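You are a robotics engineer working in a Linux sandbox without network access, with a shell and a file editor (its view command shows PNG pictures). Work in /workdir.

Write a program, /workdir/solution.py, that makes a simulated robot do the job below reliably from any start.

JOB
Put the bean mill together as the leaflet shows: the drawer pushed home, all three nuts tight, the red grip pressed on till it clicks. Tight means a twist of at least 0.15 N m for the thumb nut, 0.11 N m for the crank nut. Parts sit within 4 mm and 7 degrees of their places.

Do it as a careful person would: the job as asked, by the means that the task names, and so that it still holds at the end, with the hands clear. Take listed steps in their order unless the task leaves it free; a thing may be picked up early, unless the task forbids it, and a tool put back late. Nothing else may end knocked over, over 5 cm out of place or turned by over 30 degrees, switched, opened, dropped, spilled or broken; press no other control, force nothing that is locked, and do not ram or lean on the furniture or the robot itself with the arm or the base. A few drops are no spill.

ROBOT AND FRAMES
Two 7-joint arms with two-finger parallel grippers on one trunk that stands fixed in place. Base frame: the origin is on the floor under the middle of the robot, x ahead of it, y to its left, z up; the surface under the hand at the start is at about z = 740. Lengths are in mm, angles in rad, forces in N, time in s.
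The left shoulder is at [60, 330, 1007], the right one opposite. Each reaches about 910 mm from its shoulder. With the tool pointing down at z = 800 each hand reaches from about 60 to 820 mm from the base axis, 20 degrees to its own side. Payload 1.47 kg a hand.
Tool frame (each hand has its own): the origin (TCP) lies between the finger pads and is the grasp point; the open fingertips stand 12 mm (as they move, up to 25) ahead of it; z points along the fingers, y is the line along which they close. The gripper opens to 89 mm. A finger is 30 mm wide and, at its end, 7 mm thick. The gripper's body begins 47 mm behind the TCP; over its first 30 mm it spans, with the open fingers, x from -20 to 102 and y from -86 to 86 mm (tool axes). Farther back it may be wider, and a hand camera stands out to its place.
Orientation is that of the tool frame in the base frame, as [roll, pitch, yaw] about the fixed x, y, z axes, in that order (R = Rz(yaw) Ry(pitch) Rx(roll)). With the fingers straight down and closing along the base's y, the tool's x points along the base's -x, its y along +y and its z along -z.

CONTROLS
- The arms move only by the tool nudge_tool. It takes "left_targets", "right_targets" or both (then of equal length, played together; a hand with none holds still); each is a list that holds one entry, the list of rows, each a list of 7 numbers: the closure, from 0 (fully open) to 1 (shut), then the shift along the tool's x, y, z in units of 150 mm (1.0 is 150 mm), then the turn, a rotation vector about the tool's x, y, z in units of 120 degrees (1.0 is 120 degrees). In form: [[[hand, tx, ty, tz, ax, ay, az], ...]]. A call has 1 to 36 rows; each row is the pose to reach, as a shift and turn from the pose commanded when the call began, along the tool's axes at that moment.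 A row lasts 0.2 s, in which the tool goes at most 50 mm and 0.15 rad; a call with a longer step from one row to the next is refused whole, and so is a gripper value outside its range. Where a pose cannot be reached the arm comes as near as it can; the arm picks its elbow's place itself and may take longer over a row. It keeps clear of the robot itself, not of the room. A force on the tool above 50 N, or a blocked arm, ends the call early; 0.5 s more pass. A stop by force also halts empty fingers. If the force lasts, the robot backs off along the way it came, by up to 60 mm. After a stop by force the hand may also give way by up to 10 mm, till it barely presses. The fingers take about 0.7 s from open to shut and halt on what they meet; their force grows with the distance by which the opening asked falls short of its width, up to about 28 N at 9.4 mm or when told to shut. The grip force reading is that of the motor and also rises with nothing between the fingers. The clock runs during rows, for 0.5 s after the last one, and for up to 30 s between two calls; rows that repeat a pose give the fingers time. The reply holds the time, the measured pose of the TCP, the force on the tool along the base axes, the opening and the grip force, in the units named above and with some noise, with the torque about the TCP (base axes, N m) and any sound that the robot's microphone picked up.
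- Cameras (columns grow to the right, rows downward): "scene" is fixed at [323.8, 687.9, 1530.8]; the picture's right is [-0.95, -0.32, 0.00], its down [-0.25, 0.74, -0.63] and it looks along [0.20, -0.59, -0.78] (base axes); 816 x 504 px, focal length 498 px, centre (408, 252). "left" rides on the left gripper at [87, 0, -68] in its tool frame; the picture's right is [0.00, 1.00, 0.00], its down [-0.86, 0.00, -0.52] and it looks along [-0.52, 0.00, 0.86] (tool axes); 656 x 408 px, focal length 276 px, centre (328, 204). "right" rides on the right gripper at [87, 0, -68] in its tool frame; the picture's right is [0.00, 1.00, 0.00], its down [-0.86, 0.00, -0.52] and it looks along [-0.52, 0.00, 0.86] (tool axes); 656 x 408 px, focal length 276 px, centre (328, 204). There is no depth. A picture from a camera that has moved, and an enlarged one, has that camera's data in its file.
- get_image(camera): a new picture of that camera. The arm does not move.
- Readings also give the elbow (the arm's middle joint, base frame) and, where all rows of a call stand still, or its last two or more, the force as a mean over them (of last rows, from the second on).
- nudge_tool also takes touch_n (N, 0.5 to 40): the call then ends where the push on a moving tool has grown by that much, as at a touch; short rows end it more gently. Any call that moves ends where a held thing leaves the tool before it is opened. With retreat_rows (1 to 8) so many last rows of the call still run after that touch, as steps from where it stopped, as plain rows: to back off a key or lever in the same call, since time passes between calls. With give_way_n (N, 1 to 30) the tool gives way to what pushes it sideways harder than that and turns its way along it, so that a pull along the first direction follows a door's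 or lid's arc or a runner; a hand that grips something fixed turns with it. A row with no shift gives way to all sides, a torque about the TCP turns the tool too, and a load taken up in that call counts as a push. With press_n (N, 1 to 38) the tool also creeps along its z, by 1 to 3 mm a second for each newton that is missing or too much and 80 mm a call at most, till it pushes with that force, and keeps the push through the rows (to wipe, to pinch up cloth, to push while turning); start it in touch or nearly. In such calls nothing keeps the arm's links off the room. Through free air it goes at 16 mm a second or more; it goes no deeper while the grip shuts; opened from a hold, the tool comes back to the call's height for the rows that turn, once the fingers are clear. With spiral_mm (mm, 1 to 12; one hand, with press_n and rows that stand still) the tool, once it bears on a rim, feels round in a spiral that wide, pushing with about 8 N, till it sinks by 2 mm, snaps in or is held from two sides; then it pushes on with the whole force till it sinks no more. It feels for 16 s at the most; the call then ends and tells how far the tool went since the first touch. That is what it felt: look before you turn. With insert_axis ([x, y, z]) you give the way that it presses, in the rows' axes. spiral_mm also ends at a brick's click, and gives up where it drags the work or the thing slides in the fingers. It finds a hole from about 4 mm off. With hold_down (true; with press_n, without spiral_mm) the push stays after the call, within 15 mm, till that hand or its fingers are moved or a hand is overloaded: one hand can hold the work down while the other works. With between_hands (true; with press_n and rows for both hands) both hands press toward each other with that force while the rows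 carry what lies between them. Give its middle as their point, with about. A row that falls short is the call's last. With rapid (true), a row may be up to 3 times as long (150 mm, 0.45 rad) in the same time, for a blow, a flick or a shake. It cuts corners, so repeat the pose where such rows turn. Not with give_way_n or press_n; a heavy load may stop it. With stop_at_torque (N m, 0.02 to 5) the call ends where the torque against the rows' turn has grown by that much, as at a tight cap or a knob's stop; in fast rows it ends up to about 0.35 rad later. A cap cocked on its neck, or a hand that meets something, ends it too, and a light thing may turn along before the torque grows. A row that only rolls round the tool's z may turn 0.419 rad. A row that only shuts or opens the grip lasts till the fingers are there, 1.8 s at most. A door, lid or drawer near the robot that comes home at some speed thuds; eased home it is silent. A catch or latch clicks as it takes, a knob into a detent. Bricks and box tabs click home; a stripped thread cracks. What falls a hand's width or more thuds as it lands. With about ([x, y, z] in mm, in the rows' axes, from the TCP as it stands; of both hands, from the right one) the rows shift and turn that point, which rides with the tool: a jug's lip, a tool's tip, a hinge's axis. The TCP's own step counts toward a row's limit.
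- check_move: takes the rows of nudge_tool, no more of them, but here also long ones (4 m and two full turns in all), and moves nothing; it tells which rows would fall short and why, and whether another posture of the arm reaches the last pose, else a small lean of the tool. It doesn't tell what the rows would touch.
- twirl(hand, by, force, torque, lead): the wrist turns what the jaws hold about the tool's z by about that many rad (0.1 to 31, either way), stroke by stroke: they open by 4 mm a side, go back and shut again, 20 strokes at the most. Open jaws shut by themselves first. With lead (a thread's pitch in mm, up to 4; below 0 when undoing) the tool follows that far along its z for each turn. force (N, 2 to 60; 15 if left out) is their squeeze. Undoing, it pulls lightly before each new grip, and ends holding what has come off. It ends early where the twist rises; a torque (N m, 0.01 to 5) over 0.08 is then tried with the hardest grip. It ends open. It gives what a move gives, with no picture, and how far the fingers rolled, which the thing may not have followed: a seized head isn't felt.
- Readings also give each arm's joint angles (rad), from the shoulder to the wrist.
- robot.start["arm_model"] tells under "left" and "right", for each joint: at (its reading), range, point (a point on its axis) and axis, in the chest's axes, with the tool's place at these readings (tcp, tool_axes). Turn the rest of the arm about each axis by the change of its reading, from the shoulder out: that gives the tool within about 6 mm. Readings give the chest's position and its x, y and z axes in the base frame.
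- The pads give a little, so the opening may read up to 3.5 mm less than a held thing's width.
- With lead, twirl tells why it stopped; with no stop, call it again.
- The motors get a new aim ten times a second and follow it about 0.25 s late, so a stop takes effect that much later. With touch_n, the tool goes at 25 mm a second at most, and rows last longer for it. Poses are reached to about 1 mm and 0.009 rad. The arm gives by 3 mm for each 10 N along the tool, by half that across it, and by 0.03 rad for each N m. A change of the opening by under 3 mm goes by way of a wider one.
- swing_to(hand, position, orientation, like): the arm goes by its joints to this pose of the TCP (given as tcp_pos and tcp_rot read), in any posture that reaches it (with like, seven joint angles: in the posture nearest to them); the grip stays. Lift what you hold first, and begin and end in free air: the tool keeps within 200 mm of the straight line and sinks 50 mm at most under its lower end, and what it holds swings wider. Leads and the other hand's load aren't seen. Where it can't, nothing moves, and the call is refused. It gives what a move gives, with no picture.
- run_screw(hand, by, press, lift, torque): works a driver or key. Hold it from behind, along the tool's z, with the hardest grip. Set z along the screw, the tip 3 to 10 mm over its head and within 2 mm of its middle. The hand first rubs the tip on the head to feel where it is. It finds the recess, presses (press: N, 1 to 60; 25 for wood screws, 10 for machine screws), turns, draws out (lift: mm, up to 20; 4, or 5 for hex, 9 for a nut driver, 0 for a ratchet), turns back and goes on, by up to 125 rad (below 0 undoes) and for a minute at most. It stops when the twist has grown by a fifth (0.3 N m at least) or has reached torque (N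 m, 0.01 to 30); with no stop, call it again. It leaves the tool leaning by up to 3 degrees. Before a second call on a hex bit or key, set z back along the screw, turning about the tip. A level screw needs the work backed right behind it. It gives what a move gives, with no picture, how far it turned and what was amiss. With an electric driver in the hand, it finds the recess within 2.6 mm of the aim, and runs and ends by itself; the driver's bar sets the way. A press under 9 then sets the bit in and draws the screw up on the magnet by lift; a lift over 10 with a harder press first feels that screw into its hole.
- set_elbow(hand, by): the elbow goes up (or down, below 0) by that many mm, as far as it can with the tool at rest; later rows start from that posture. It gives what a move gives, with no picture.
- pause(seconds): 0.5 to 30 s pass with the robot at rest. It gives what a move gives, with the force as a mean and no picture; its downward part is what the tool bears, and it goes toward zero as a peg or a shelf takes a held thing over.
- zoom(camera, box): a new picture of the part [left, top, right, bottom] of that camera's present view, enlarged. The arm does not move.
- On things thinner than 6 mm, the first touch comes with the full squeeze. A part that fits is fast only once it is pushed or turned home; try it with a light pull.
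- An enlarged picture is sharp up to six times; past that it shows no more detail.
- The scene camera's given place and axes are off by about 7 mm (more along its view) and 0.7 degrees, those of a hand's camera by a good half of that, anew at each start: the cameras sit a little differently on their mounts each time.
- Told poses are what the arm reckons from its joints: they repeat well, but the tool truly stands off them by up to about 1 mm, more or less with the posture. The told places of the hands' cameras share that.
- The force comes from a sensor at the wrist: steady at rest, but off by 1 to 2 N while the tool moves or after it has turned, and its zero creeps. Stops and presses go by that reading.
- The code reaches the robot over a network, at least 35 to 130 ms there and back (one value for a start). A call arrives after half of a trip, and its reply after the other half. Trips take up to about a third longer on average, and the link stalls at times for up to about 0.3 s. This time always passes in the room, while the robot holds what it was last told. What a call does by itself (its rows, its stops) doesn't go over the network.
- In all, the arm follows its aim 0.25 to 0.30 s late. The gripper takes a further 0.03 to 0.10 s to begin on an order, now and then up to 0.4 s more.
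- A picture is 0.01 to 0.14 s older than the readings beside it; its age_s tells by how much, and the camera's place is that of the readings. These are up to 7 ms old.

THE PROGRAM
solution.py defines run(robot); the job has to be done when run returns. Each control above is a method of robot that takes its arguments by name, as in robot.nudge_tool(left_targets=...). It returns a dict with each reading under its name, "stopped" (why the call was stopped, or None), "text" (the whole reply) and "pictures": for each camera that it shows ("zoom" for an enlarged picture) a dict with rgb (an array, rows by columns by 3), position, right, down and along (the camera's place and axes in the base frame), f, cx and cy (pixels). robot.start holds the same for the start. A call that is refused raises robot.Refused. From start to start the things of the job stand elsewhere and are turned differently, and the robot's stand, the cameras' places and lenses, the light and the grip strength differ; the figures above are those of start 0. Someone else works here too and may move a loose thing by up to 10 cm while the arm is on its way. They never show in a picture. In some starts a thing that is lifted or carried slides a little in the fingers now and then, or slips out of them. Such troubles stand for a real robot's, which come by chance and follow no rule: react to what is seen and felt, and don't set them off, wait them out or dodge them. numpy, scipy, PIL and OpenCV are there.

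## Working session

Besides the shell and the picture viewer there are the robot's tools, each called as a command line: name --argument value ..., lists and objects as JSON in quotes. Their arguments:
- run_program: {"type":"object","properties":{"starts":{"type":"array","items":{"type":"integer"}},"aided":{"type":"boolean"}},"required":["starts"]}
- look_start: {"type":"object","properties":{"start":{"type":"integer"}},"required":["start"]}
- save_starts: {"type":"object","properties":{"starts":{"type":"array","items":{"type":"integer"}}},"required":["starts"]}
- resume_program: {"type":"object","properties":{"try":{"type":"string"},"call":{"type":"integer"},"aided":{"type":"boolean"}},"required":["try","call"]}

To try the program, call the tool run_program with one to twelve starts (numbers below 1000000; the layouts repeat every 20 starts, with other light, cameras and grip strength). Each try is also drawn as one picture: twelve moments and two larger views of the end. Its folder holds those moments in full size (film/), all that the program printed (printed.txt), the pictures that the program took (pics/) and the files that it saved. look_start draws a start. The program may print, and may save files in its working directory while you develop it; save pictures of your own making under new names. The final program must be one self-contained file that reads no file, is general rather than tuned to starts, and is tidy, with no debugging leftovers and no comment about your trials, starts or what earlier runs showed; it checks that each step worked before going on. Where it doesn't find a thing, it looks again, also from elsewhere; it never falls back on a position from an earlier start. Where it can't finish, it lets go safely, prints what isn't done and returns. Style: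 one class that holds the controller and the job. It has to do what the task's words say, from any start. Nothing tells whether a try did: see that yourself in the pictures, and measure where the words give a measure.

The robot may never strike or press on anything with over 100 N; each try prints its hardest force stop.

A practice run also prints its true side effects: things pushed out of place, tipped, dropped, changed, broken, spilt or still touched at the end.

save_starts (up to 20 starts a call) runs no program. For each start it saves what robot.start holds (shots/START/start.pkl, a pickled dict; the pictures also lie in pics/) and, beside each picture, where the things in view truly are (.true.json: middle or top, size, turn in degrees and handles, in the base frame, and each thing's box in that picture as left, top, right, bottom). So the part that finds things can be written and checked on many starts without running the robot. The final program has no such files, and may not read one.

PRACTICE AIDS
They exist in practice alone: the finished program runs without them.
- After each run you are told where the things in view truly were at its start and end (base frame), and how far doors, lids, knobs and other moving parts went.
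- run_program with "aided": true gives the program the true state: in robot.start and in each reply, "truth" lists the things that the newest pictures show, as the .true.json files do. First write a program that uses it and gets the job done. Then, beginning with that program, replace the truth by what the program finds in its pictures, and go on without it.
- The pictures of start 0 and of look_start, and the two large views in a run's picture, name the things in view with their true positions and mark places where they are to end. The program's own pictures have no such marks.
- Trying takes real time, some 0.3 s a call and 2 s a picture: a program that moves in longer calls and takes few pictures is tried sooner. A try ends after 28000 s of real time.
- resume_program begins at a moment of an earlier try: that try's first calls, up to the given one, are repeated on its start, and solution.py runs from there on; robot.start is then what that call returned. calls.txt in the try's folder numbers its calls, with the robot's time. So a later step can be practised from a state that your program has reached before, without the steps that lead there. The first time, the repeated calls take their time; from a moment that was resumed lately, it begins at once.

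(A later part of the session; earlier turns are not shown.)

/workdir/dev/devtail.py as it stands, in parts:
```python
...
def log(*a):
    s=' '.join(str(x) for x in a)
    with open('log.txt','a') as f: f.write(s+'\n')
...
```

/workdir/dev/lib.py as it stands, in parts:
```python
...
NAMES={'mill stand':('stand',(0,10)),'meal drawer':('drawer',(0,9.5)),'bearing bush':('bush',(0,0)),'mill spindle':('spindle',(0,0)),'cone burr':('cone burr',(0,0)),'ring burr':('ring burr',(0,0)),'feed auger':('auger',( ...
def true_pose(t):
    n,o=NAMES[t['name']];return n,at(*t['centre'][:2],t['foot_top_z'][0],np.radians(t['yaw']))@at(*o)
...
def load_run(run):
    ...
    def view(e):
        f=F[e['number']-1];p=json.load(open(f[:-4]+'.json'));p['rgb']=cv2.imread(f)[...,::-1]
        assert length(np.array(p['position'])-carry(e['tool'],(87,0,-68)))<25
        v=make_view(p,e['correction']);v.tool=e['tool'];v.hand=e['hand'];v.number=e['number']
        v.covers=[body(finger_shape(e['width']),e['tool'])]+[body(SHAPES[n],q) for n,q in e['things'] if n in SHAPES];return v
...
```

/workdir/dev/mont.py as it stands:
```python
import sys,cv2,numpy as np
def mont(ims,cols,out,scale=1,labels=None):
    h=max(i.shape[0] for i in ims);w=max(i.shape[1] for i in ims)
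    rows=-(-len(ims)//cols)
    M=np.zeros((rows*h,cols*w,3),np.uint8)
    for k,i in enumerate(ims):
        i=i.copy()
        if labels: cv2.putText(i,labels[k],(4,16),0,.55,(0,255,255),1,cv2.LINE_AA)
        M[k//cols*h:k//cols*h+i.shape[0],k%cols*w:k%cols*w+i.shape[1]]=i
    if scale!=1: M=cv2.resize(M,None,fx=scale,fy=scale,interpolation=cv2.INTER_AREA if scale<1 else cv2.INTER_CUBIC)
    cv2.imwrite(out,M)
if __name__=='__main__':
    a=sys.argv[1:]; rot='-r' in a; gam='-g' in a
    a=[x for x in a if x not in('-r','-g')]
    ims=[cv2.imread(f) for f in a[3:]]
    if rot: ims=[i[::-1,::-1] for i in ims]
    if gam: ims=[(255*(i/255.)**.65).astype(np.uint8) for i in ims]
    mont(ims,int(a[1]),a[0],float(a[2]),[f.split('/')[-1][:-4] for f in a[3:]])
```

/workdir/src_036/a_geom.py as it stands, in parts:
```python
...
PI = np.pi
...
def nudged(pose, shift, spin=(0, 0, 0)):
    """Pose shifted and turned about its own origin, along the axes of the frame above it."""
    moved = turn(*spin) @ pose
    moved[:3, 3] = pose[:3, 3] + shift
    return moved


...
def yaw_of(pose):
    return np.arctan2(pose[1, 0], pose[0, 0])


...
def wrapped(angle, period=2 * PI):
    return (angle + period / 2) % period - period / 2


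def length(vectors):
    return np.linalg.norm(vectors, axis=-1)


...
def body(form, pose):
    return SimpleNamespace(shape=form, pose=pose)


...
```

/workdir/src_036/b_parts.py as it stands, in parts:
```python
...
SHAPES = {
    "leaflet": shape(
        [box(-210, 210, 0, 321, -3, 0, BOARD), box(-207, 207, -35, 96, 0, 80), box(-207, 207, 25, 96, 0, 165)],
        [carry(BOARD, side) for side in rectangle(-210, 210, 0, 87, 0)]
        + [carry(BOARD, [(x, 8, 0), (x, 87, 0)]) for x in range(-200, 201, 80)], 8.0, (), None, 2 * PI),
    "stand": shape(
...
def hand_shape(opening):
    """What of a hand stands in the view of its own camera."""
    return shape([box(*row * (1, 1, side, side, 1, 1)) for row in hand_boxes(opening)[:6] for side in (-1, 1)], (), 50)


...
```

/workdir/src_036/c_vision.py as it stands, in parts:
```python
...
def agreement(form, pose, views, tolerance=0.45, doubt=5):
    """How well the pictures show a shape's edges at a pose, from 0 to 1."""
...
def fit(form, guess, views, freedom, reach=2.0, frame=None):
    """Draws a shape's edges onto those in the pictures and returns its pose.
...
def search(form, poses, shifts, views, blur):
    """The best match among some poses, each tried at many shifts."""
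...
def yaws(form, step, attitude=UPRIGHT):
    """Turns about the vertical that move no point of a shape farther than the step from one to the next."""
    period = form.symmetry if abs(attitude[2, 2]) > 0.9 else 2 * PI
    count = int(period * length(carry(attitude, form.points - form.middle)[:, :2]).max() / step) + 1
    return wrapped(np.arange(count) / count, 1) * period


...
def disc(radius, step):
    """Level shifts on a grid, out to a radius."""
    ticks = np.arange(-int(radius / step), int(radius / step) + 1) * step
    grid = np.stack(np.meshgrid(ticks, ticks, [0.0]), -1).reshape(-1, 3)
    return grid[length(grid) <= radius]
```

View /tmp/c.png

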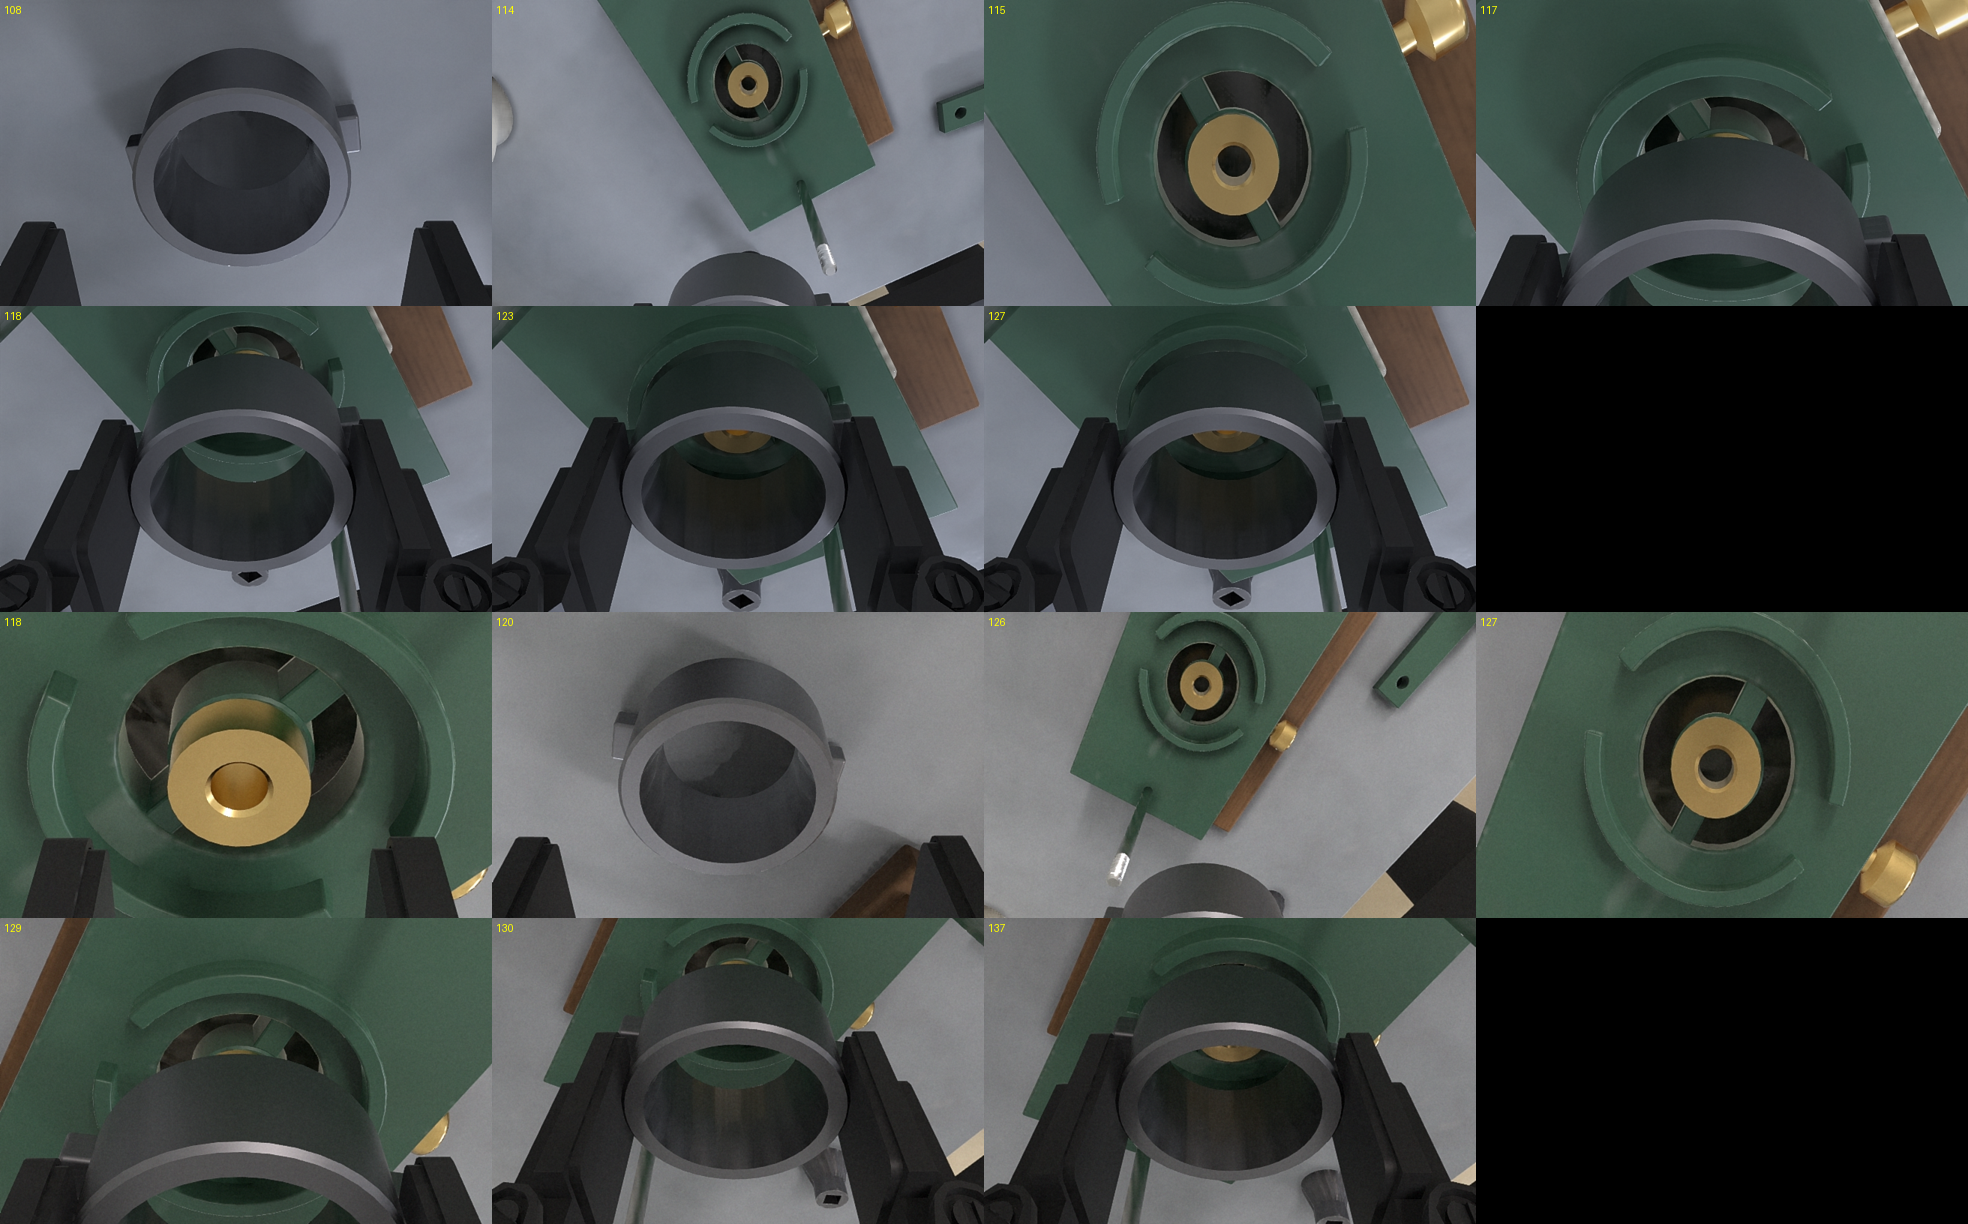

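```bash
cd /workdir; sed -n '/^def shape/,$p' src/a_geom.py; ls dev; grep -l 'log.pkl' dev/*.py
```

```text
def shape(solids, edges, step, marks=(), colour=None, symmetry=0.0, trim=None):
    """A thing's solids and sharp edges. Marks are edges that count threefold.

    The symmetry is the least turn about z that leaves the thing as it is, 0 for a round one.
    The trim is the colour of the last solid, if it has its own. The blur is how coarsely the thing is looked for.
    """
    plain, marked = along_curves(edges, step), along_curves(marks, step / 3)
    cloud = np.vstack([surface(solid, max(step, 4.0)) for solid in solids])
    middle = (cloud.min(0) + cloud.max(0)) / 2
    radius = length(cloud - middle).max()
    patches = [patch for patch in ((colour, cloud, 1.0), (trim, surface(solids[-1], 3), 0.6)) if patch[0]]
    return SimpleNamespace(solids=solids, step=step, patches=patches, symmetry=symmetry, cloud=cloud,
                           points=np.vstack([plain[0], marked[0]]), tangents=np.vstack([plain[1], marked[1]]),
                           middle=middle, radius=radius, height=cloud[:, 2].max(), blur=0.8 + radius / 45)


def resting(form, attitude):
    """The pose in which a shape, so turned, rests on level 0 with its middle over the origin."""
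    x, y, _ = carry(attitude, form.middle)
    return at(-x, -y, -carry(attitude, form.cloud)[:, 2].min()) @ attitude


def outline(solid, eye):
    """The lines on a solid of revolution that form its outline as seen from a point."""
    x, y, z = carry(inverse(solid.pose), eye)
    lines = []
    for (r0, z0), (r1, z1) in zip(solid.outside, solid.outside[1:]):
        if z1 - z0 > 2:
            cosine = (r0 + (z - z0) * (r1 - r0) / (z1 - z0)) / (np.hypot(x, y) + 1e-9)
            for side in (-1, 1) if abs(cosine) < 0.95 else ():
                angle = np.arctan2(y, x) + side * np.arccos(cosine)
                lines.append(carry(solid.pose @ at(yaw=angle), [(r0, 0, z0), (r1, 0, z1)]))
    return lines


def hides(solid, points, eye, slack=0.7):
    """Which points a solid hides from the eye."""
    local = inverse(solid.pose)
    points, eye = carry(local, points), carry(local, eye)
    far, rays = length(eye - points), unit(eye - points) + 1e-9
    if solid.profile is None:
        a, b = (solid.low + 0.05 - points) / rays, (solid.high - 0.05 - points) / rays
        return np.maximum(np.minimum(a, b).max(1), slack) < np.minimum(np.maximum(a, b).min(1), far)
    hidden = np.zeros(len(points), bool)
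    for (r0, z0), (r1, z1) in zip(solid.profile, solid.profile[1:]):
        if z0 == z1:
            run = (z0 - points[:, 2]) / rays[:, 2]
            radius = length(points[:, :2] + run[:, None] * rays[:, :2])
            hidden |= (run > slack) & (run < far) & ((radius - r0) * (radius - r1) < 0)
        elif r0 or r1:
            slope = (r1 - r0) / (z1 - z0)
            radius, growth = r0 + slope * (points[:, 2] - z0), slope * rays[:, 2]
            a = (rays[:, :2] ** 2).sum(1) - growth ** 2
            b = (points[:, :2] * rays[:, :2]).sum(1) - radius * growth
            root = b * b - a * ((points[:, :2] ** 2).sum(1) - radius ** 2)
            for sign in (-1, 1):
                run = (sign * np.sqrt(np.abs(root)) - b) / a
                z = points[:, 2] + run * rays[:, 2]
                hidden |= (root > 0) & (run > slack) & (run < far) & ((z - z0) * (z - z1) < 0)
    return hidden


def body(form, pose):
    return SimpleNamespace(shape=form, pose=pose)


def points_of(thing):
    return carry(thing.pose, thing.shape.cloud)


def in_sight(points, eye, bodies):
    """Which points none of the bodies hides from the eye."""
    seen = np.ones(len(points), bool)
    rays = unit(points - eye)
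    for other in bodies:
        near = seen & (length(np.cross(carry(other.pose, other.shape.middle) - eye, rays)) < other.shape.radius + 1)
        if near.any():
            local = inverse(other.pose)
            spots, origin = carry(local, points[near]), carry(local, eye)
            seen[near] = ~np.any([hides(solid, spots, origin) for solid in other.shape.solids], axis=0)
    return seen


def visible_edges(form, pose, eye, others=()):
    """Edge points and tangents of a shape, in its own frame, that can be seen from the eye.

    Seen from the side, the edges on a level face fall on one line; that line counts once.
    """
    local_eye = carry(inverse(pose), eye)
    rims = [line for solid in form.solids if solid.profile is not None for line in outline(solid, local_eye)]
    rim_points, rim_tangents = along_curves(rims, form.step)
    points, tangents = np.vstack([form.points, rim_points]), np.vstack([form.tangents, rim_tangents])
    seen = length(np.cross(tangents, unit(local_eye - points))) > 0.3
    seen &= in_sight(carry(pose, points), eye, [body(form, pose), *others])
    seen, ray = np.flatnonzero(seen), unit(local_eye - form.middle)
    if abs(ray[2]) < 0.3:
        cells = np.c_[points[seen] @ unit(np.cross(ray, (0, 0, 1))), points[seen, 2] / 1.5] / form.step
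        seen = seen[np.sort(np.unique(cells.round() @ (1, 1000), return_index=True)[1])]
    return points[seen], tangents[seen]


ba.py
base.py
bycall.py
collect.py
devtail.py
drop.py
dry.py
dry2.py
dry3.py
ed.py
inplace.py
l4.py
layouts.pkl
lg.sh
lib.py
m1.py
m2.py
m3.py
m4.py
mont.py
none.py
on_level.py
rect.py
sf.py
stress.py
t1.py
t10.py
t11.py
t12.py
t2.py
t20.py
t21.py
t22.py
t23.py
t24.py
t25.py
t26.py
t3.py
t30.py
t31.py
t32.py
t33.py
t34.py
t35.py
t35b.py
t36.py
t37.py
t38.py
t4.py
t5.py
t6.py
t7.py
t8.py
t9.py
tune.py
x40.py
x41.py
x42.py
x43.py
x44.py
dev/ba.py
dev/collect.py
dev/devtail.py
dev/l4.py
dev/lib.py
dev/t1.py
dev/t6.py
```

```bash
cd /workdir; cat runs/036_start122/printed.txt | head; ls shots | head -30 | tr '\n' ' '; ls shots/2/pics; python3 - <<'E'
import json,glob
for s in (2,5):
    for f in glob.glob(f'/workdir/shots/{s}/pics/*scene*.true.json')+glob.glob(f'/workdir/shots/{s}/*scene*.true.json'):
        d=json.load(open(f))
        T=d if isinstance(d,list) else d.get('things',d)
        for t in T:
            if 'ring' in t['name']: print(s,t)
E
```

```text
t417 k6 Trouble: the ring burr does not go down to its place.
t1595 k22 The bean mill is assembled.
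0 1 10 11 12 13 14 15 16 17 18 19 2 3 4 5 6 7 8 9 000_left.json
000_left.png
000_left.true.json
000_right.json
000_right.png
000_right.true.json
000_scene.json
000_scene.png
000_scene.true.json
2 {'name': 'bearing bush', 'centre': [590.0, -232.0, 750.0], 'size': [21.0, 21.0, 21.0], 'yaw': -70.0, 'tilt': 0, 'foot_top_z': [740.0, 761.0], 'box': [484, 171, 491, 180]}
2 {'name': 'ring burr', 'centre': [417.0, 273.0, 753.0], 'size': [55.0, 66.0, 26.0], 'yaw': -8.0, 'tilt': 0, 'foot_top_z': [740.0, 766.0], 'box': [320, 381, 372, 433]}
2 {'name': 'bearing bridge', 'centre': [402.0, -38.0, 755.0], 'size': [160.0, 22.0, 30.0], 'yaw': 170.0, 'tilt': 0, 'foot_top_z': [740.0, 770.0], 'box': [467, 252, 560, 320]}
5 {'name': 'bearing bush', 'centre': [630.0, 76.0, 750.0], 'size': [21.0, 21.0, 21.0], 'yaw': 166.0, 'tilt': 0, 'foot_top_z': [740.0, 761.0], 'box': [428, 143, 441, 158]}
5 {'name': 'ring burr', 'centre': [564.0, 93.0, 753.0], 'size': [55.0, 66.0, 26.0], 'yaw': -161.0, 'tilt': 0, 'foot_top_z': [740.0, 766.0], 'box': [384, 150, 419, 184]}
5 {'name': 'bearing bridge', 'centre': [376.0, -185.0, 755.0], 'size': [160.0, 22.0, 30.0], 'yaw': -97.0, 'tilt': 0, 'foot_top_z': [740.0, 770.0], 'box': [398, 309, 469, 397]}
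```

```bash
cd /workdir; cat dev/lib.py; cat dev/base.py; cat dev/collect.py; ls runs | wc -l; ls runs/*/log.pkl | wc -l
```

```text
import glob,sys,pickle,time,json
sys.path.insert(0,'/workdir/dev')
for _f in sorted(glob.glob('/workdir/src/[a-y]_*.py')):
    pass
exec(compile(''.join(open(f).read() for f in sorted(glob.glob('/workdir/src/[a-y]_*.py'))),'/workdir/solution.py','exec'))
from mont import mont
np.set_printoptions(suppress=True,linewidth=200,precision=2)
def corr(x): return at(*x[:3])@turn(*x[3:6])
def rgb_of(v):
    M=np.array([[1/3,1,.5],[1/3,-1,.5],[1/3,0,-1]])
    return np.clip(np.exp(v.channels@np.linalg.inv(M))-12,0,255)
def draw(v,things,others=(),crop=None,gam=.6):
    im=(255*(rgb_of(v)[...,::-1]/255.)**gam).astype(np.uint8).copy();P=[]
    for form,pose in things:
        for _,(p,t) in sighted(form,pose,[v]): P.append(project(v,carry(pose,p)))
    P=np.vstack(P) if P else np.zeros((0,2))
    if crop and len(P):
        c=(P.min(0)+P.max(0))/2;s=crop/((P.max(0)-P.min(0)).max()*1.2+10)
        A=np.array([[s,0,crop/2-s*c[0]],[0,s,crop/2-s*c[1]]]);im=cv2.warpAffine(im,A,(crop,crop),flags=cv2.INTER_CUBIC);P=P*s+A[:,2]
    elif crop: im=cv2.resize(im,(crop,crop*408//656))
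    for u,w in P: cv2.circle(im,(int(u*16),int(w*16)),14,(255,0,255),-1,cv2.LINE_AA,4)
    return im[::-1,::-1].copy()
def show(p): return f"{p[:3,3].round(2)} yaw {np.degrees(yaw_of(p)):.1f} lean {np.degrees(lean_of(p)):.1f}"
NAMES={'mill stand':('stand',(0,10)),'meal drawer':('drawer',(0,9.5)),'bearing bush':('bush',(0,0)),'mill spindle':('spindle',(0,0)),'cone burr':('cone burr',(0,0)),'ring burr':('ring burr',(0,0)),'feed auger':('auger',(0,0)),'bean hopper':('hopper',(0,0)),'bearing bridge':('bridge',(0,0)),'mill crank':('crank',(-37,0)),'thumb nut':('thumb nut',(0,0)),'crank nut':('crank nut',(0,0)),'crank grip':('grip',(0,0)),'spindle block':('block',(-24,0))}
def true_pose(t):
    n,o=NAMES[t['name']];return n,at(*t['centre'][:2],t['foot_top_z'][0],np.radians(t['yaw']))@at(*o)
def load_pic(run,n):
    f=glob.glob(f'{run}/pics/{n:03d}_*.png')[0];p=json.load(open(f[:-4]+'.json'));p['rgb']=cv2.imread(f)[...,::-1];return p
def load_log(run):
    log,truth=pickle.load(open(run+'/log.pkl','rb'))
    F=[f for f in sorted(glob.glob(run+'/pics/*.png')) if '/000_' not in f]
    assert len(F)==len(log),(len(F),len(log))
    for e,f in zip(log,F): e['n']=int(f.split('/')[-1][:3])
    return log,truth
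exec(open('/workdir/dev/devtail.py').read().split('LOG=[]')[0])
def load_run(run):
    views,fits,truth=pickle.load(open(run+'/log.pkl','rb'))[:3]
    F=[f for f in sorted(glob.glob(run+'/pics/*.png'),key=lambda f:int(f.split('/')[-1].split('_')[0])) if '/000_' not in f]
    F=F[len(F)-len(views):]
    def view(e):
        f=F[e['number']-1];p=json.load(open(f[:-4]+'.json'));p['rgb']=cv2.imread(f)[...,::-1]
        assert length(np.array(p['position'])-carry(e['tool'],(87,0,-68)))<25
        v=make_view(p,e['correction']);v.tool=e['tool'];v.hand=e['hand'];v.number=e['number']
        v.covers=[body(finger_shape(e['width']),e['tool'])]+[body(SHAPES[n],q) for n,q in e['things'] if n in SHAPES];return v
    return {e['number']:e for e in views},view,fits,truth
def mosaic(vs,s=.7):
    X,Y=np.mgrid[960:170:-1/s,620:-480:-1/s];P=np.stack([X,Y,X*0+748],-1);best=np.full(X.shape,1e9);M=np.zeros(X.shape+(3,),np.uint8)
    for v in vs:
        px=project(v,P);d=np.where(in_frame(v,px),length(P-v.camera[:3,3]),1e9);k=d<best;best[k]=d[k];M[k]=sample((255*(rgb_of(v)[...,::-1]/255)**.6).astype(np.uint8),px)[k]
    return M,lambda p:np.c_[(620-p[:,1])*s,(960-p[:,0])*s].astype(np.int32)
import numpy as np, cv2, pickle
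from scipy.spatial.transform import Rotation as Rot
DOWN=np.diag([-1.,1,-1])
def Rz(a): return Rot.from_euler('z',a).as_matrix()
def Ry(a): return Rot.from_euler('y',a).as_matrix()
def Rx(a): return Rot.from_euler('x',a).as_matrix()
class B:
    def __init__(s,robot):
        s.r=robot; s.last=robot.start; s.g={'left':0.,'right':0.}
    def pose(s,h):
        return np.array(s.last[h+'_tcp_pos']),Rot.from_euler('xyz',s.last[h+'_tcp_rot']).as_matrix()
    def move(s,h,p,R,g=None,step=40,**k):
        p0,R0=s.pose(h)
        if g is not None: s.g[h]=g
        d=R0.T@(np.array(p)-p0); w=Rot.from_matrix(R0.T@R).as_rotvec()
        n=int(max(1,np.ceil(np.linalg.norm(d)/step),np.ceil(np.linalg.norm(w)/.14)))
        rows=[[s.g[h],*(d*i/n/150),*(w*i/n/np.radians(120))] for i in range(1,n+1)]
        s.last=s.r.nudge_tool(**{h+'_targets':[[list(map(float,r)) for r in rows]]},**k)
        return s.last
def proj(pic,P):
    d=np.asarray(P,float)-pic['position']
    z=d@pic['along']
    return np.stack([pic['cx']+pic['f']*(d@pic['right'])/z,pic['cy']+pic['f']*(d@pic['down'])/z],-1)
CAMP=np.array([86.3,0,-68.]); CAMR=np.array([[0,1,0],[-.8559,0,-.5173],[-.5173,0,.8559]]).T
def handcam(p,R):
    C=R@CAMR
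    return dict(position=p+R@CAMP,right=C[:,0],down=C[:,1],along=C[:,2],f=276.1,cx=328.,cy=204.)
def zoom_at(b,h,P,size):
    c=handcam(*b.pose(h)); u,v=proj(c,P); z=(np.array(P)-c['position'])@c['along']
    hh=min(204,max(34,276.1*size/2/z)); w=hh*656/408
    u=np.clip(u,w,656-w); v=np.clip(v,hh,408-hh)
    return b.r.zoom(camera=h,box=[float(u-w),float(v-hh),float(u+w),float(v+hh)])
def view_pose(P,dist,pitch,yaw,off=0.):
    # tool pitched by pitch; ray `off` rad from the camera's axis toward the fingers
    R=Rz(yaw)@Ry(-pitch)@DOWN
    ray=R@CAMR@np.array([0,np.sin(off),np.cos(off)])
    return np.array(P)-dist*ray-R@CAMP,R
def run(robot):
    m=BeanMill(robot);log=[];n=[0]
    call=m.call
    def c2(control,**a):
        r=call(control,**a);n[0]+=1
        if 'out of reach' in r['text'] or r['stopped']: print([l for l in r['text'].split('\n') if 'reach' in l],r['stopped'])
        return r
    m.call=c2
    def shot(tag,h,*a):
        m.look(h,*a);log.append(dict(tag=tag,hand=h,n=n[0],tool=m.tool(h),width=m.width(h)))
    def go(h,p):
        m.travel(h,p);print(h,p[:3,3],np.array(m.state[h+'_joint angles'])-postures(m.arms[h],[p])[0][0])
    m.unfold()
    T=[true_pose(t) for t in robot.start['truth'] if t['name'] in NAMES]
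    m.things=[SimpleNamespace(name=a,shape=SHAPES[a],pose=p) for a,p in T]
    for h,sg in(('left',1),('right',-1)):
        for i,(x,y) in enumerate(((350,50+sg*270),(570,50+sg*270),(570,50+sg*60),(350,50+sg*60))):
            go(h,at(x-39,y,1080,PI)@DOWN@turn(y=.543))
            shot('survey',h)
            for dx in(-100,100): shot('tile',h,[(x+dx-110,y,740),(x+dx+110,y,740)],0)
        go(h,at(560,sg*150,1050,PI)@DOWN)
        for w in(88.9,50,30):
            m.open_to(h,w);m.call('pause',seconds=.5)
            P=carry(m.tool(h),finger_shape(w).points);k=len(P)//2
            if w>80:
                shot('finger',h,P[:k],12);shot('finger',h,P[k:],12)
            else: shot('finger',h,P,12)
        sh=m.arms[h].points[0]
        cand=sorted([t for t in m.things if t.name in('bush','cone burr','ring burr','grip','thumb nut','auger')],key=lambda t:abs(length(t.pose[:2,3]-sh[:2])-430)+max(0,t.pose[0,3]-430)+max(0,220-length(t.pose[:2,3]-m.things[0].pose[:2,3])))
        t=cand[0];az=np.arctan2(*(t.pose[:2,3]-sh[:2])[::-1])+PI
        for yaw in(-1.57,0,1.57):
            for off,z in((80,130),(0,200),(0,75)):
                p=at(*t.pose[:3,3],az+yaw)@at(off,0,z)@DOWN
                while hand_gap(p,30,m.cloud())<20: p=raised(p,15)
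                go(h,p);m.call('pause',seconds=.5)
                shot(('cal',t.name,t.pose),h,carry(t.pose,t.shape.cloud),14)
        go(h,m.rest_pose(h))
    pickle.dump((log,robot.start['truth']),open('log.pkl','wb'))
110
88
```

```bash
cd /workdir/dev; cat > x50.py <<'E'
exec(open('lib.py').read())
import re,os
def truth_of(s):
    d=json.load(open(f'/workdir/shots/{s%20}/pics/000_scene.true.json'))
    T=d if isinstance(d,list) else d.get('things',d)
    return [true_pose(t) for t in T if t['name'] in NAMES]
data=[]
for run in sorted(glob.glob('/workdir/runs/0[23]*_start*')):
    if not os.path.exists(run+'/log.pkl') or not os.path.exists(run+'/state40.pkl') and not glob.glob(run+'/state[345][0-9].pkl'): continue
    s=int(run.split('start')[1])
    try: E,view,fits,_=load_run(run)
    except Exception as e: print(run,e);continue
    T=truth_of(s);out=[]
    for name in('ring burr','cone burr','auger'):
        f=next((f for f in fits if f['name']==name and f['where']=='measure_part'),None)
        t=[p for n,p in T if n==name]
        if f is None or not t: continue
        t=t[0];d=length((t-f['pose'])[:2,3]);sym=SHAPES[name].symmetry
        out.append(f"{name} d{d:.0f} before {np.degrees(wrapped(yaw_of(f['before'])-yaw_of(t),sym)):5.0f} after {np.degrees(wrapped(yaw_of(f['pose'])-yaw_of(t),sym)):5.1f}")
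        if name=='ring burr' and d<5:
            try: data.append((run,view(E[f['pics'][0]]),f,t))
            except Exception as e: out.append('noview')
    print(run[-14:],' | '.join(out))
for _,v,_,_ in data: v.covers=[]
pickle.dump(data,open('/tmp/ring.pkl','wb'))
E
OMP_NUM_THREADS=1 python3 x50.py
```

```text
ns/020_start80 ring burr d1 before   -23 after  -0.0 | cone burr d1 before     3 after   0.5 | auger d1 before     5 after   1.1
ns/020_start86 ring burr d1 before   -23 after  -0.3 | cone burr d0 before     2 after   0.7 | auger d1 before    -2 after  -0.5
ns/020_start88 ring burr d2 before    26 after  -0.4 | cone burr d2 before    -3 after  -1.3 | auger d2 before    -3 after  -1.3
ns/020_start89 ring burr d1 before    41 after   0.5 | cone burr d1 before     2 after  -0.0 | auger d0 before     5 after   0.1
ns/020_start92 ring burr d0 before     1 after   0.1 | cone burr d1 before     3 after   0.2 | auger d1 before    -2 after  -1.0
ns/020_start93 ring burr d0 before    86 after   1.4 | cone burr d1 before     2 after   0.4 | auger d1 before     0 after  -0.0
ns/020_start94 ring burr d1 before     1 after   0.7 | cone burr d1 before     3 after   0.6 | auger d1 before    -3 after  -0.4
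ns/020_start95 ring burr d0 before    40 after  -1.4 | cone burr d1 before     0 after  -0.5 | auger d1 before    -5 after  -1.5
ns/020_start96 ring burr d1 before     1 after  -0.2 | cone burr d0 before     3 after   1.0 | auger d0 before    94 after  -0.3
ns/020_start97 ring burr d0 before    23 after   0.5 | cone burr d1 before     1 after   0.1 | auger d1 before     2 after  -0.3
ns/020_start98 ring burr d1 before    -2 after   0.1 | cone burr d0 before     4 after   0.8 | auger d0 before    -1 after  -0.3
ns/020_start99 ring burr d0 before    -0 after   0.3 | cone burr d1 before     4 after   4.2 | auger d1 before     4 after   0.3
s/030_start100 ring burr d2 before    24 after  -1.4 | cone burr d2 before     0 after  -0.4 | auger d2 before    90 after  -0.1
s/030_start101 ring burr d0 before    -4 after  -0.3 | cone burr d1 before     0 after   0.1 | auger d1 before    -4 after  -0.4
s/030_start102 ring burr d0 before    21 after  -0.0 | cone burr d0 before     6 after   1.1 | auger d1 before     1 after  -0.2
s/030_start103 ring burr d1 before    -1 after   0.7 | cone burr d1 before    -4 after  -0.7 | auger d0 before    -5 after  -1.1
s/030_start104 ring burr d1 before     1 after   0.1 | cone burr d1 before     5 after   0.7 | auger d0 before     7 after   0.6
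s/030_start105 ring burr d1 before     1 after  -0.1 | cone burr d1 before    -4 after  -1.2 | auger d2 before     4 after   0.3
s/030_start106 ring burr d1 before    -2 after   0.0 | cone burr d1 before     4 after   1.0 | auger d1 before    -5 after  -0.5
s/030_start107 ring burr d0 before    82 after  81.7 | cone burr d1 before     2 after   0.6 | auger d2 before    -4 after  -0.7
s/030_start108 ring burr d0 before   -54 after  -0.1 | cone burr d0 before    -3 after  -0.8 | auger d0 before    -3 after  -0.7
s/030_start109 ring burr d1 before    22 after   0.6 | cone burr d2 before     3 after  -0.2 | auger d1 before     5 after   0.2
s/030_start110 ring burr d1 before   -28 after  -0.4 | cone burr d1 before     2 after  -0.1 | auger d1 before     3 after   0.2
s/030_start111 ring burr d0 before    65 after  -0.0 | cone burr d1 before    -6 after  -0.9 | auger d1 before    -4 after  -0.6
s/036_start119 ring burr d0 before    -0 after  -0.0 | cone burr d1 before     4 after   0.6 | auger d1 before     4 after   0.3
s/036_start121 ring burr d1 before     2 after  -0.1 | cone burr d1 before     0 after   0.0 | auger d0 before    -4 after  -0.6
s/036_start122 ring burr d1 before    21 after  21.6 | cone burr d0 before     5 after   0.8 | auger d1 before     1 after  -0.3
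s/036_start124 ring burr d0 before   -72 after   0.2 | cone burr d1 before     5 after   0.6 | auger d1 before    -4 after  -0.9
s/036_start125 ring burr d1 before   -19 after -20.7 | cone burr d1 before    -5 after  -1.1 | auger d1 before     4 after   0.2
s/036_start126 ring burr d0 before    -3 after  -0.3 | cone burr d0 before     3 after   0.8 | auger d1 before    -4 after  -0.7
s/036_start127 ring burr d0 before   -65 after   0.6 | cone burr d1 before     2 after   0.4 | auger d2 before    91 after   0.2
s/036_start128 ring burr d0 before   -47 after   0.7 | cone burr d0 before    -3 after  -0.8 | auger d0 before    -3 after  -0.8
s/036_start129 ring burr d1 before     2 after   0.5 | cone burr d0 before     3 after  -0.2 | auger d1 before     5 after   0.0
s/036_start130 ring burr d1 before    52 after  -1.7 | cone burr d0 before     1 after  -0.4 | auger d1 before     3 after   0.0
s/036_start131 ring burr d1 before    52 after   1.1 | cone burr d0 before     6 after   0.8 | auger d0 before    -4 after  -0.7
s/036_start132 ring burr d1 before   -24 after  -1.4 | cone burr d1 before     3 after   0.3 | auger d1 before    -2 after  -0.8
```

```bash
cd /workdir/dev; cat > x51.py <<'E'
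exec(open('lib.py').read())
data=pickle.load(open('/tmp/ring.pkl','rb'))
form=SHAPES['ring burr']
for run,v,f,t in data:
    v.covers=[body(hand_shape(69.5),v.tool)]
    b=f['before'];fr=(3,3,0,0,0,.1)
    p0=fit(form,b,[v],fr,1.0)
    g=search(form,[nudged(b,0,(0,0,y)) for y in yaws(form,1.5)],disc(7,.6),[v],.5);p1=fit(form,g,[v],fr,.8)
    g=search(form,[nudged(p1,0,(0,0,y)) for y in yaws(form,.5)],disc(0,.6),[v],.5);p2=fit(form,g,[v],fr,.8)
    e=lambda p:np.degrees(wrapped(yaw_of(p)-yaw_of(t),PI))
    ys=yaws(form,.6);A=np.array([agreement(form,nudged(p2,0,(0,0,y)),[v]) for y in ys]);k=A.argmax()
    far=np.abs(wrapped(ys-ys[k],PI))>.15
    print(run[-12:],' | '.join(f'{e(p):6.1f} {agreement(form,p,[v]):.3f}' for p in(p0,p1,p2)),f'| best {e(nudged(p2,0,(0,0,ys[k]))):6.1f} {A[k]:.3f} next {A[far].max():.3f}')
E
OMP_NUM_THREADS=1 python3 x51.py
```

```text
/020_start80  -21.1 0.608 |   -0.0 0.635 |   -0.0 0.635 | best   -0.0 0.635 next 0.618
/020_start86  -23.6 0.543 |   -0.3 0.608 |   -0.3 0.608 | best   -0.3 0.608 next 0.573
/020_start88   25.4 0.197 |   -0.4 0.609 |   -0.4 0.609 | best   -0.4 0.609 next 0.576
/020_start89   41.5 0.581 |    0.5 0.655 |   -1.1 0.658 | best   -1.1 0.658 next 0.626
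/020_start92    0.1 0.574 |   -0.6 0.577 |   -0.5 0.577 | best   -0.5 0.577 next 0.542
/020_start93   86.4 0.550 |    1.4 0.626 |    1.5 0.627 | best    2.5 0.631 next 0.592
/020_start94    0.7 0.638 |    0.7 0.638 |    0.6 0.638 | best   -0.4 0.643 next 0.582
/020_start95   40.1 0.564 |   -1.4 0.654 |   -1.4 0.654 | best   -1.4 0.654 next 0.607
/020_start96   -0.2 0.560 |   -0.3 0.560 |   -0.3 0.559 | best    7.9 0.579 next 0.565
/020_start97   22.8 0.599 |    0.5 0.633 |    0.5 0.634 | best    1.5 0.634 next 0.599
/020_start98   -5.0 0.570 |    0.1 0.595 |    0.1 0.595 | best    0.1 0.595 next 0.563
/020_start99    0.3 0.638 |    0.3 0.637 |    0.3 0.638 | best    0.3 0.638 next 0.566
030_start100   23.5 0.534 |   -1.4 0.595 |   -1.5 0.595 | best   -0.5 0.601 next 0.557
030_start101   -6.3 0.616 |   -0.3 0.639 |   -0.2 0.640 | best   -1.2 0.640 next 0.598
030_start102   22.0 0.559 |   -0.0 0.589 |    0.0 0.590 | best    1.0 0.598 next 0.562
030_start103   -0.8 0.163 |    0.7 0.634 |    0.6 0.635 | best    0.6 0.635 next 0.573
030_start104    0.1 0.566 |   -0.0 0.565 |    0.0 0.566 | best    0.0 0.566 next 0.534
030_start105   -0.1 0.589 |   -0.1 0.588 |   -0.1 0.588 | best   -0.1 0.588 next 0.537
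030_start106    0.0 0.628 |    0.2 0.629 |    0.4 0.630 | best    0.4 0.630 next 0.591
030_start107   81.7 0.019 |    5.7 0.027 |  -19.1 0.030 | best  -20.1 0.030 next 0.030
030_start108  -53.8 0.561 |   -0.1 0.603 |   -0.1 0.603 | best    1.0 0.608 next 0.592
030_start109   22.3 0.535 |    0.6 0.571 |    0.6 0.572 | best   -0.4 0.578 next 0.550
030_start110  -27.9 0.556 |   -0.4 0.596 |   -0.4 0.597 | best   -1.4 0.603 next 0.579
030_start111   68.2 0.178 |   -0.0 0.654 |   -0.0 0.654 | best   -0.0 0.654 next 0.602
036_start119   -0.0 0.604 |   -0.0 0.604 |   -0.0 0.604 | best   -0.0 0.604 next 0.567
036_start121   -0.1 0.527 |   -0.2 0.528 |   -0.2 0.528 | best   -1.2 0.531 next 0.511
036_start122   21.6 0.632 |   -0.1 0.646 |   -0.1 0.646 | best    0.9 0.656 next 0.638
036_start124  -72.5 0.575 |    0.2 0.653 |    0.1 0.652 | best    0.1 0.652 next 0.614
036_start125  -20.7 0.556 |    0.0 0.564 |   -0.0 0.564 | best   -1.0 0.567 next 0.555
036_start126   -0.3 0.595 |   -0.1 0.595 |   -0.0 0.594 | best    1.0 0.596 next 0.567
036_start127  -64.9 0.569 |    0.6 0.673 |    0.5 0.673 | best    0.5 0.673 next 0.610
036_start128  -47.3 0.525 |    0.7 0.591 |    0.7 0.591 | best    0.7 0.591 next 0.560
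036_start129    0.5 0.652 |    0.4 0.653 |    0.4 0.653 | best    0.4 0.653 next 0.599
036_start130   52.1 0.493 |   -1.7 0.551 |   -1.7 0.553 | best   -1.7 0.553 next 0.519
036_start131   52.4 0.548 |    1.1 0.629 |    1.1 0.629 | best   -0.9 0.637 next 0.597
036_start132  -23.6 0.543 |   -1.4 0.570 |   -1.5 0.566 | best   -0.5 0.573 next 0.542
```

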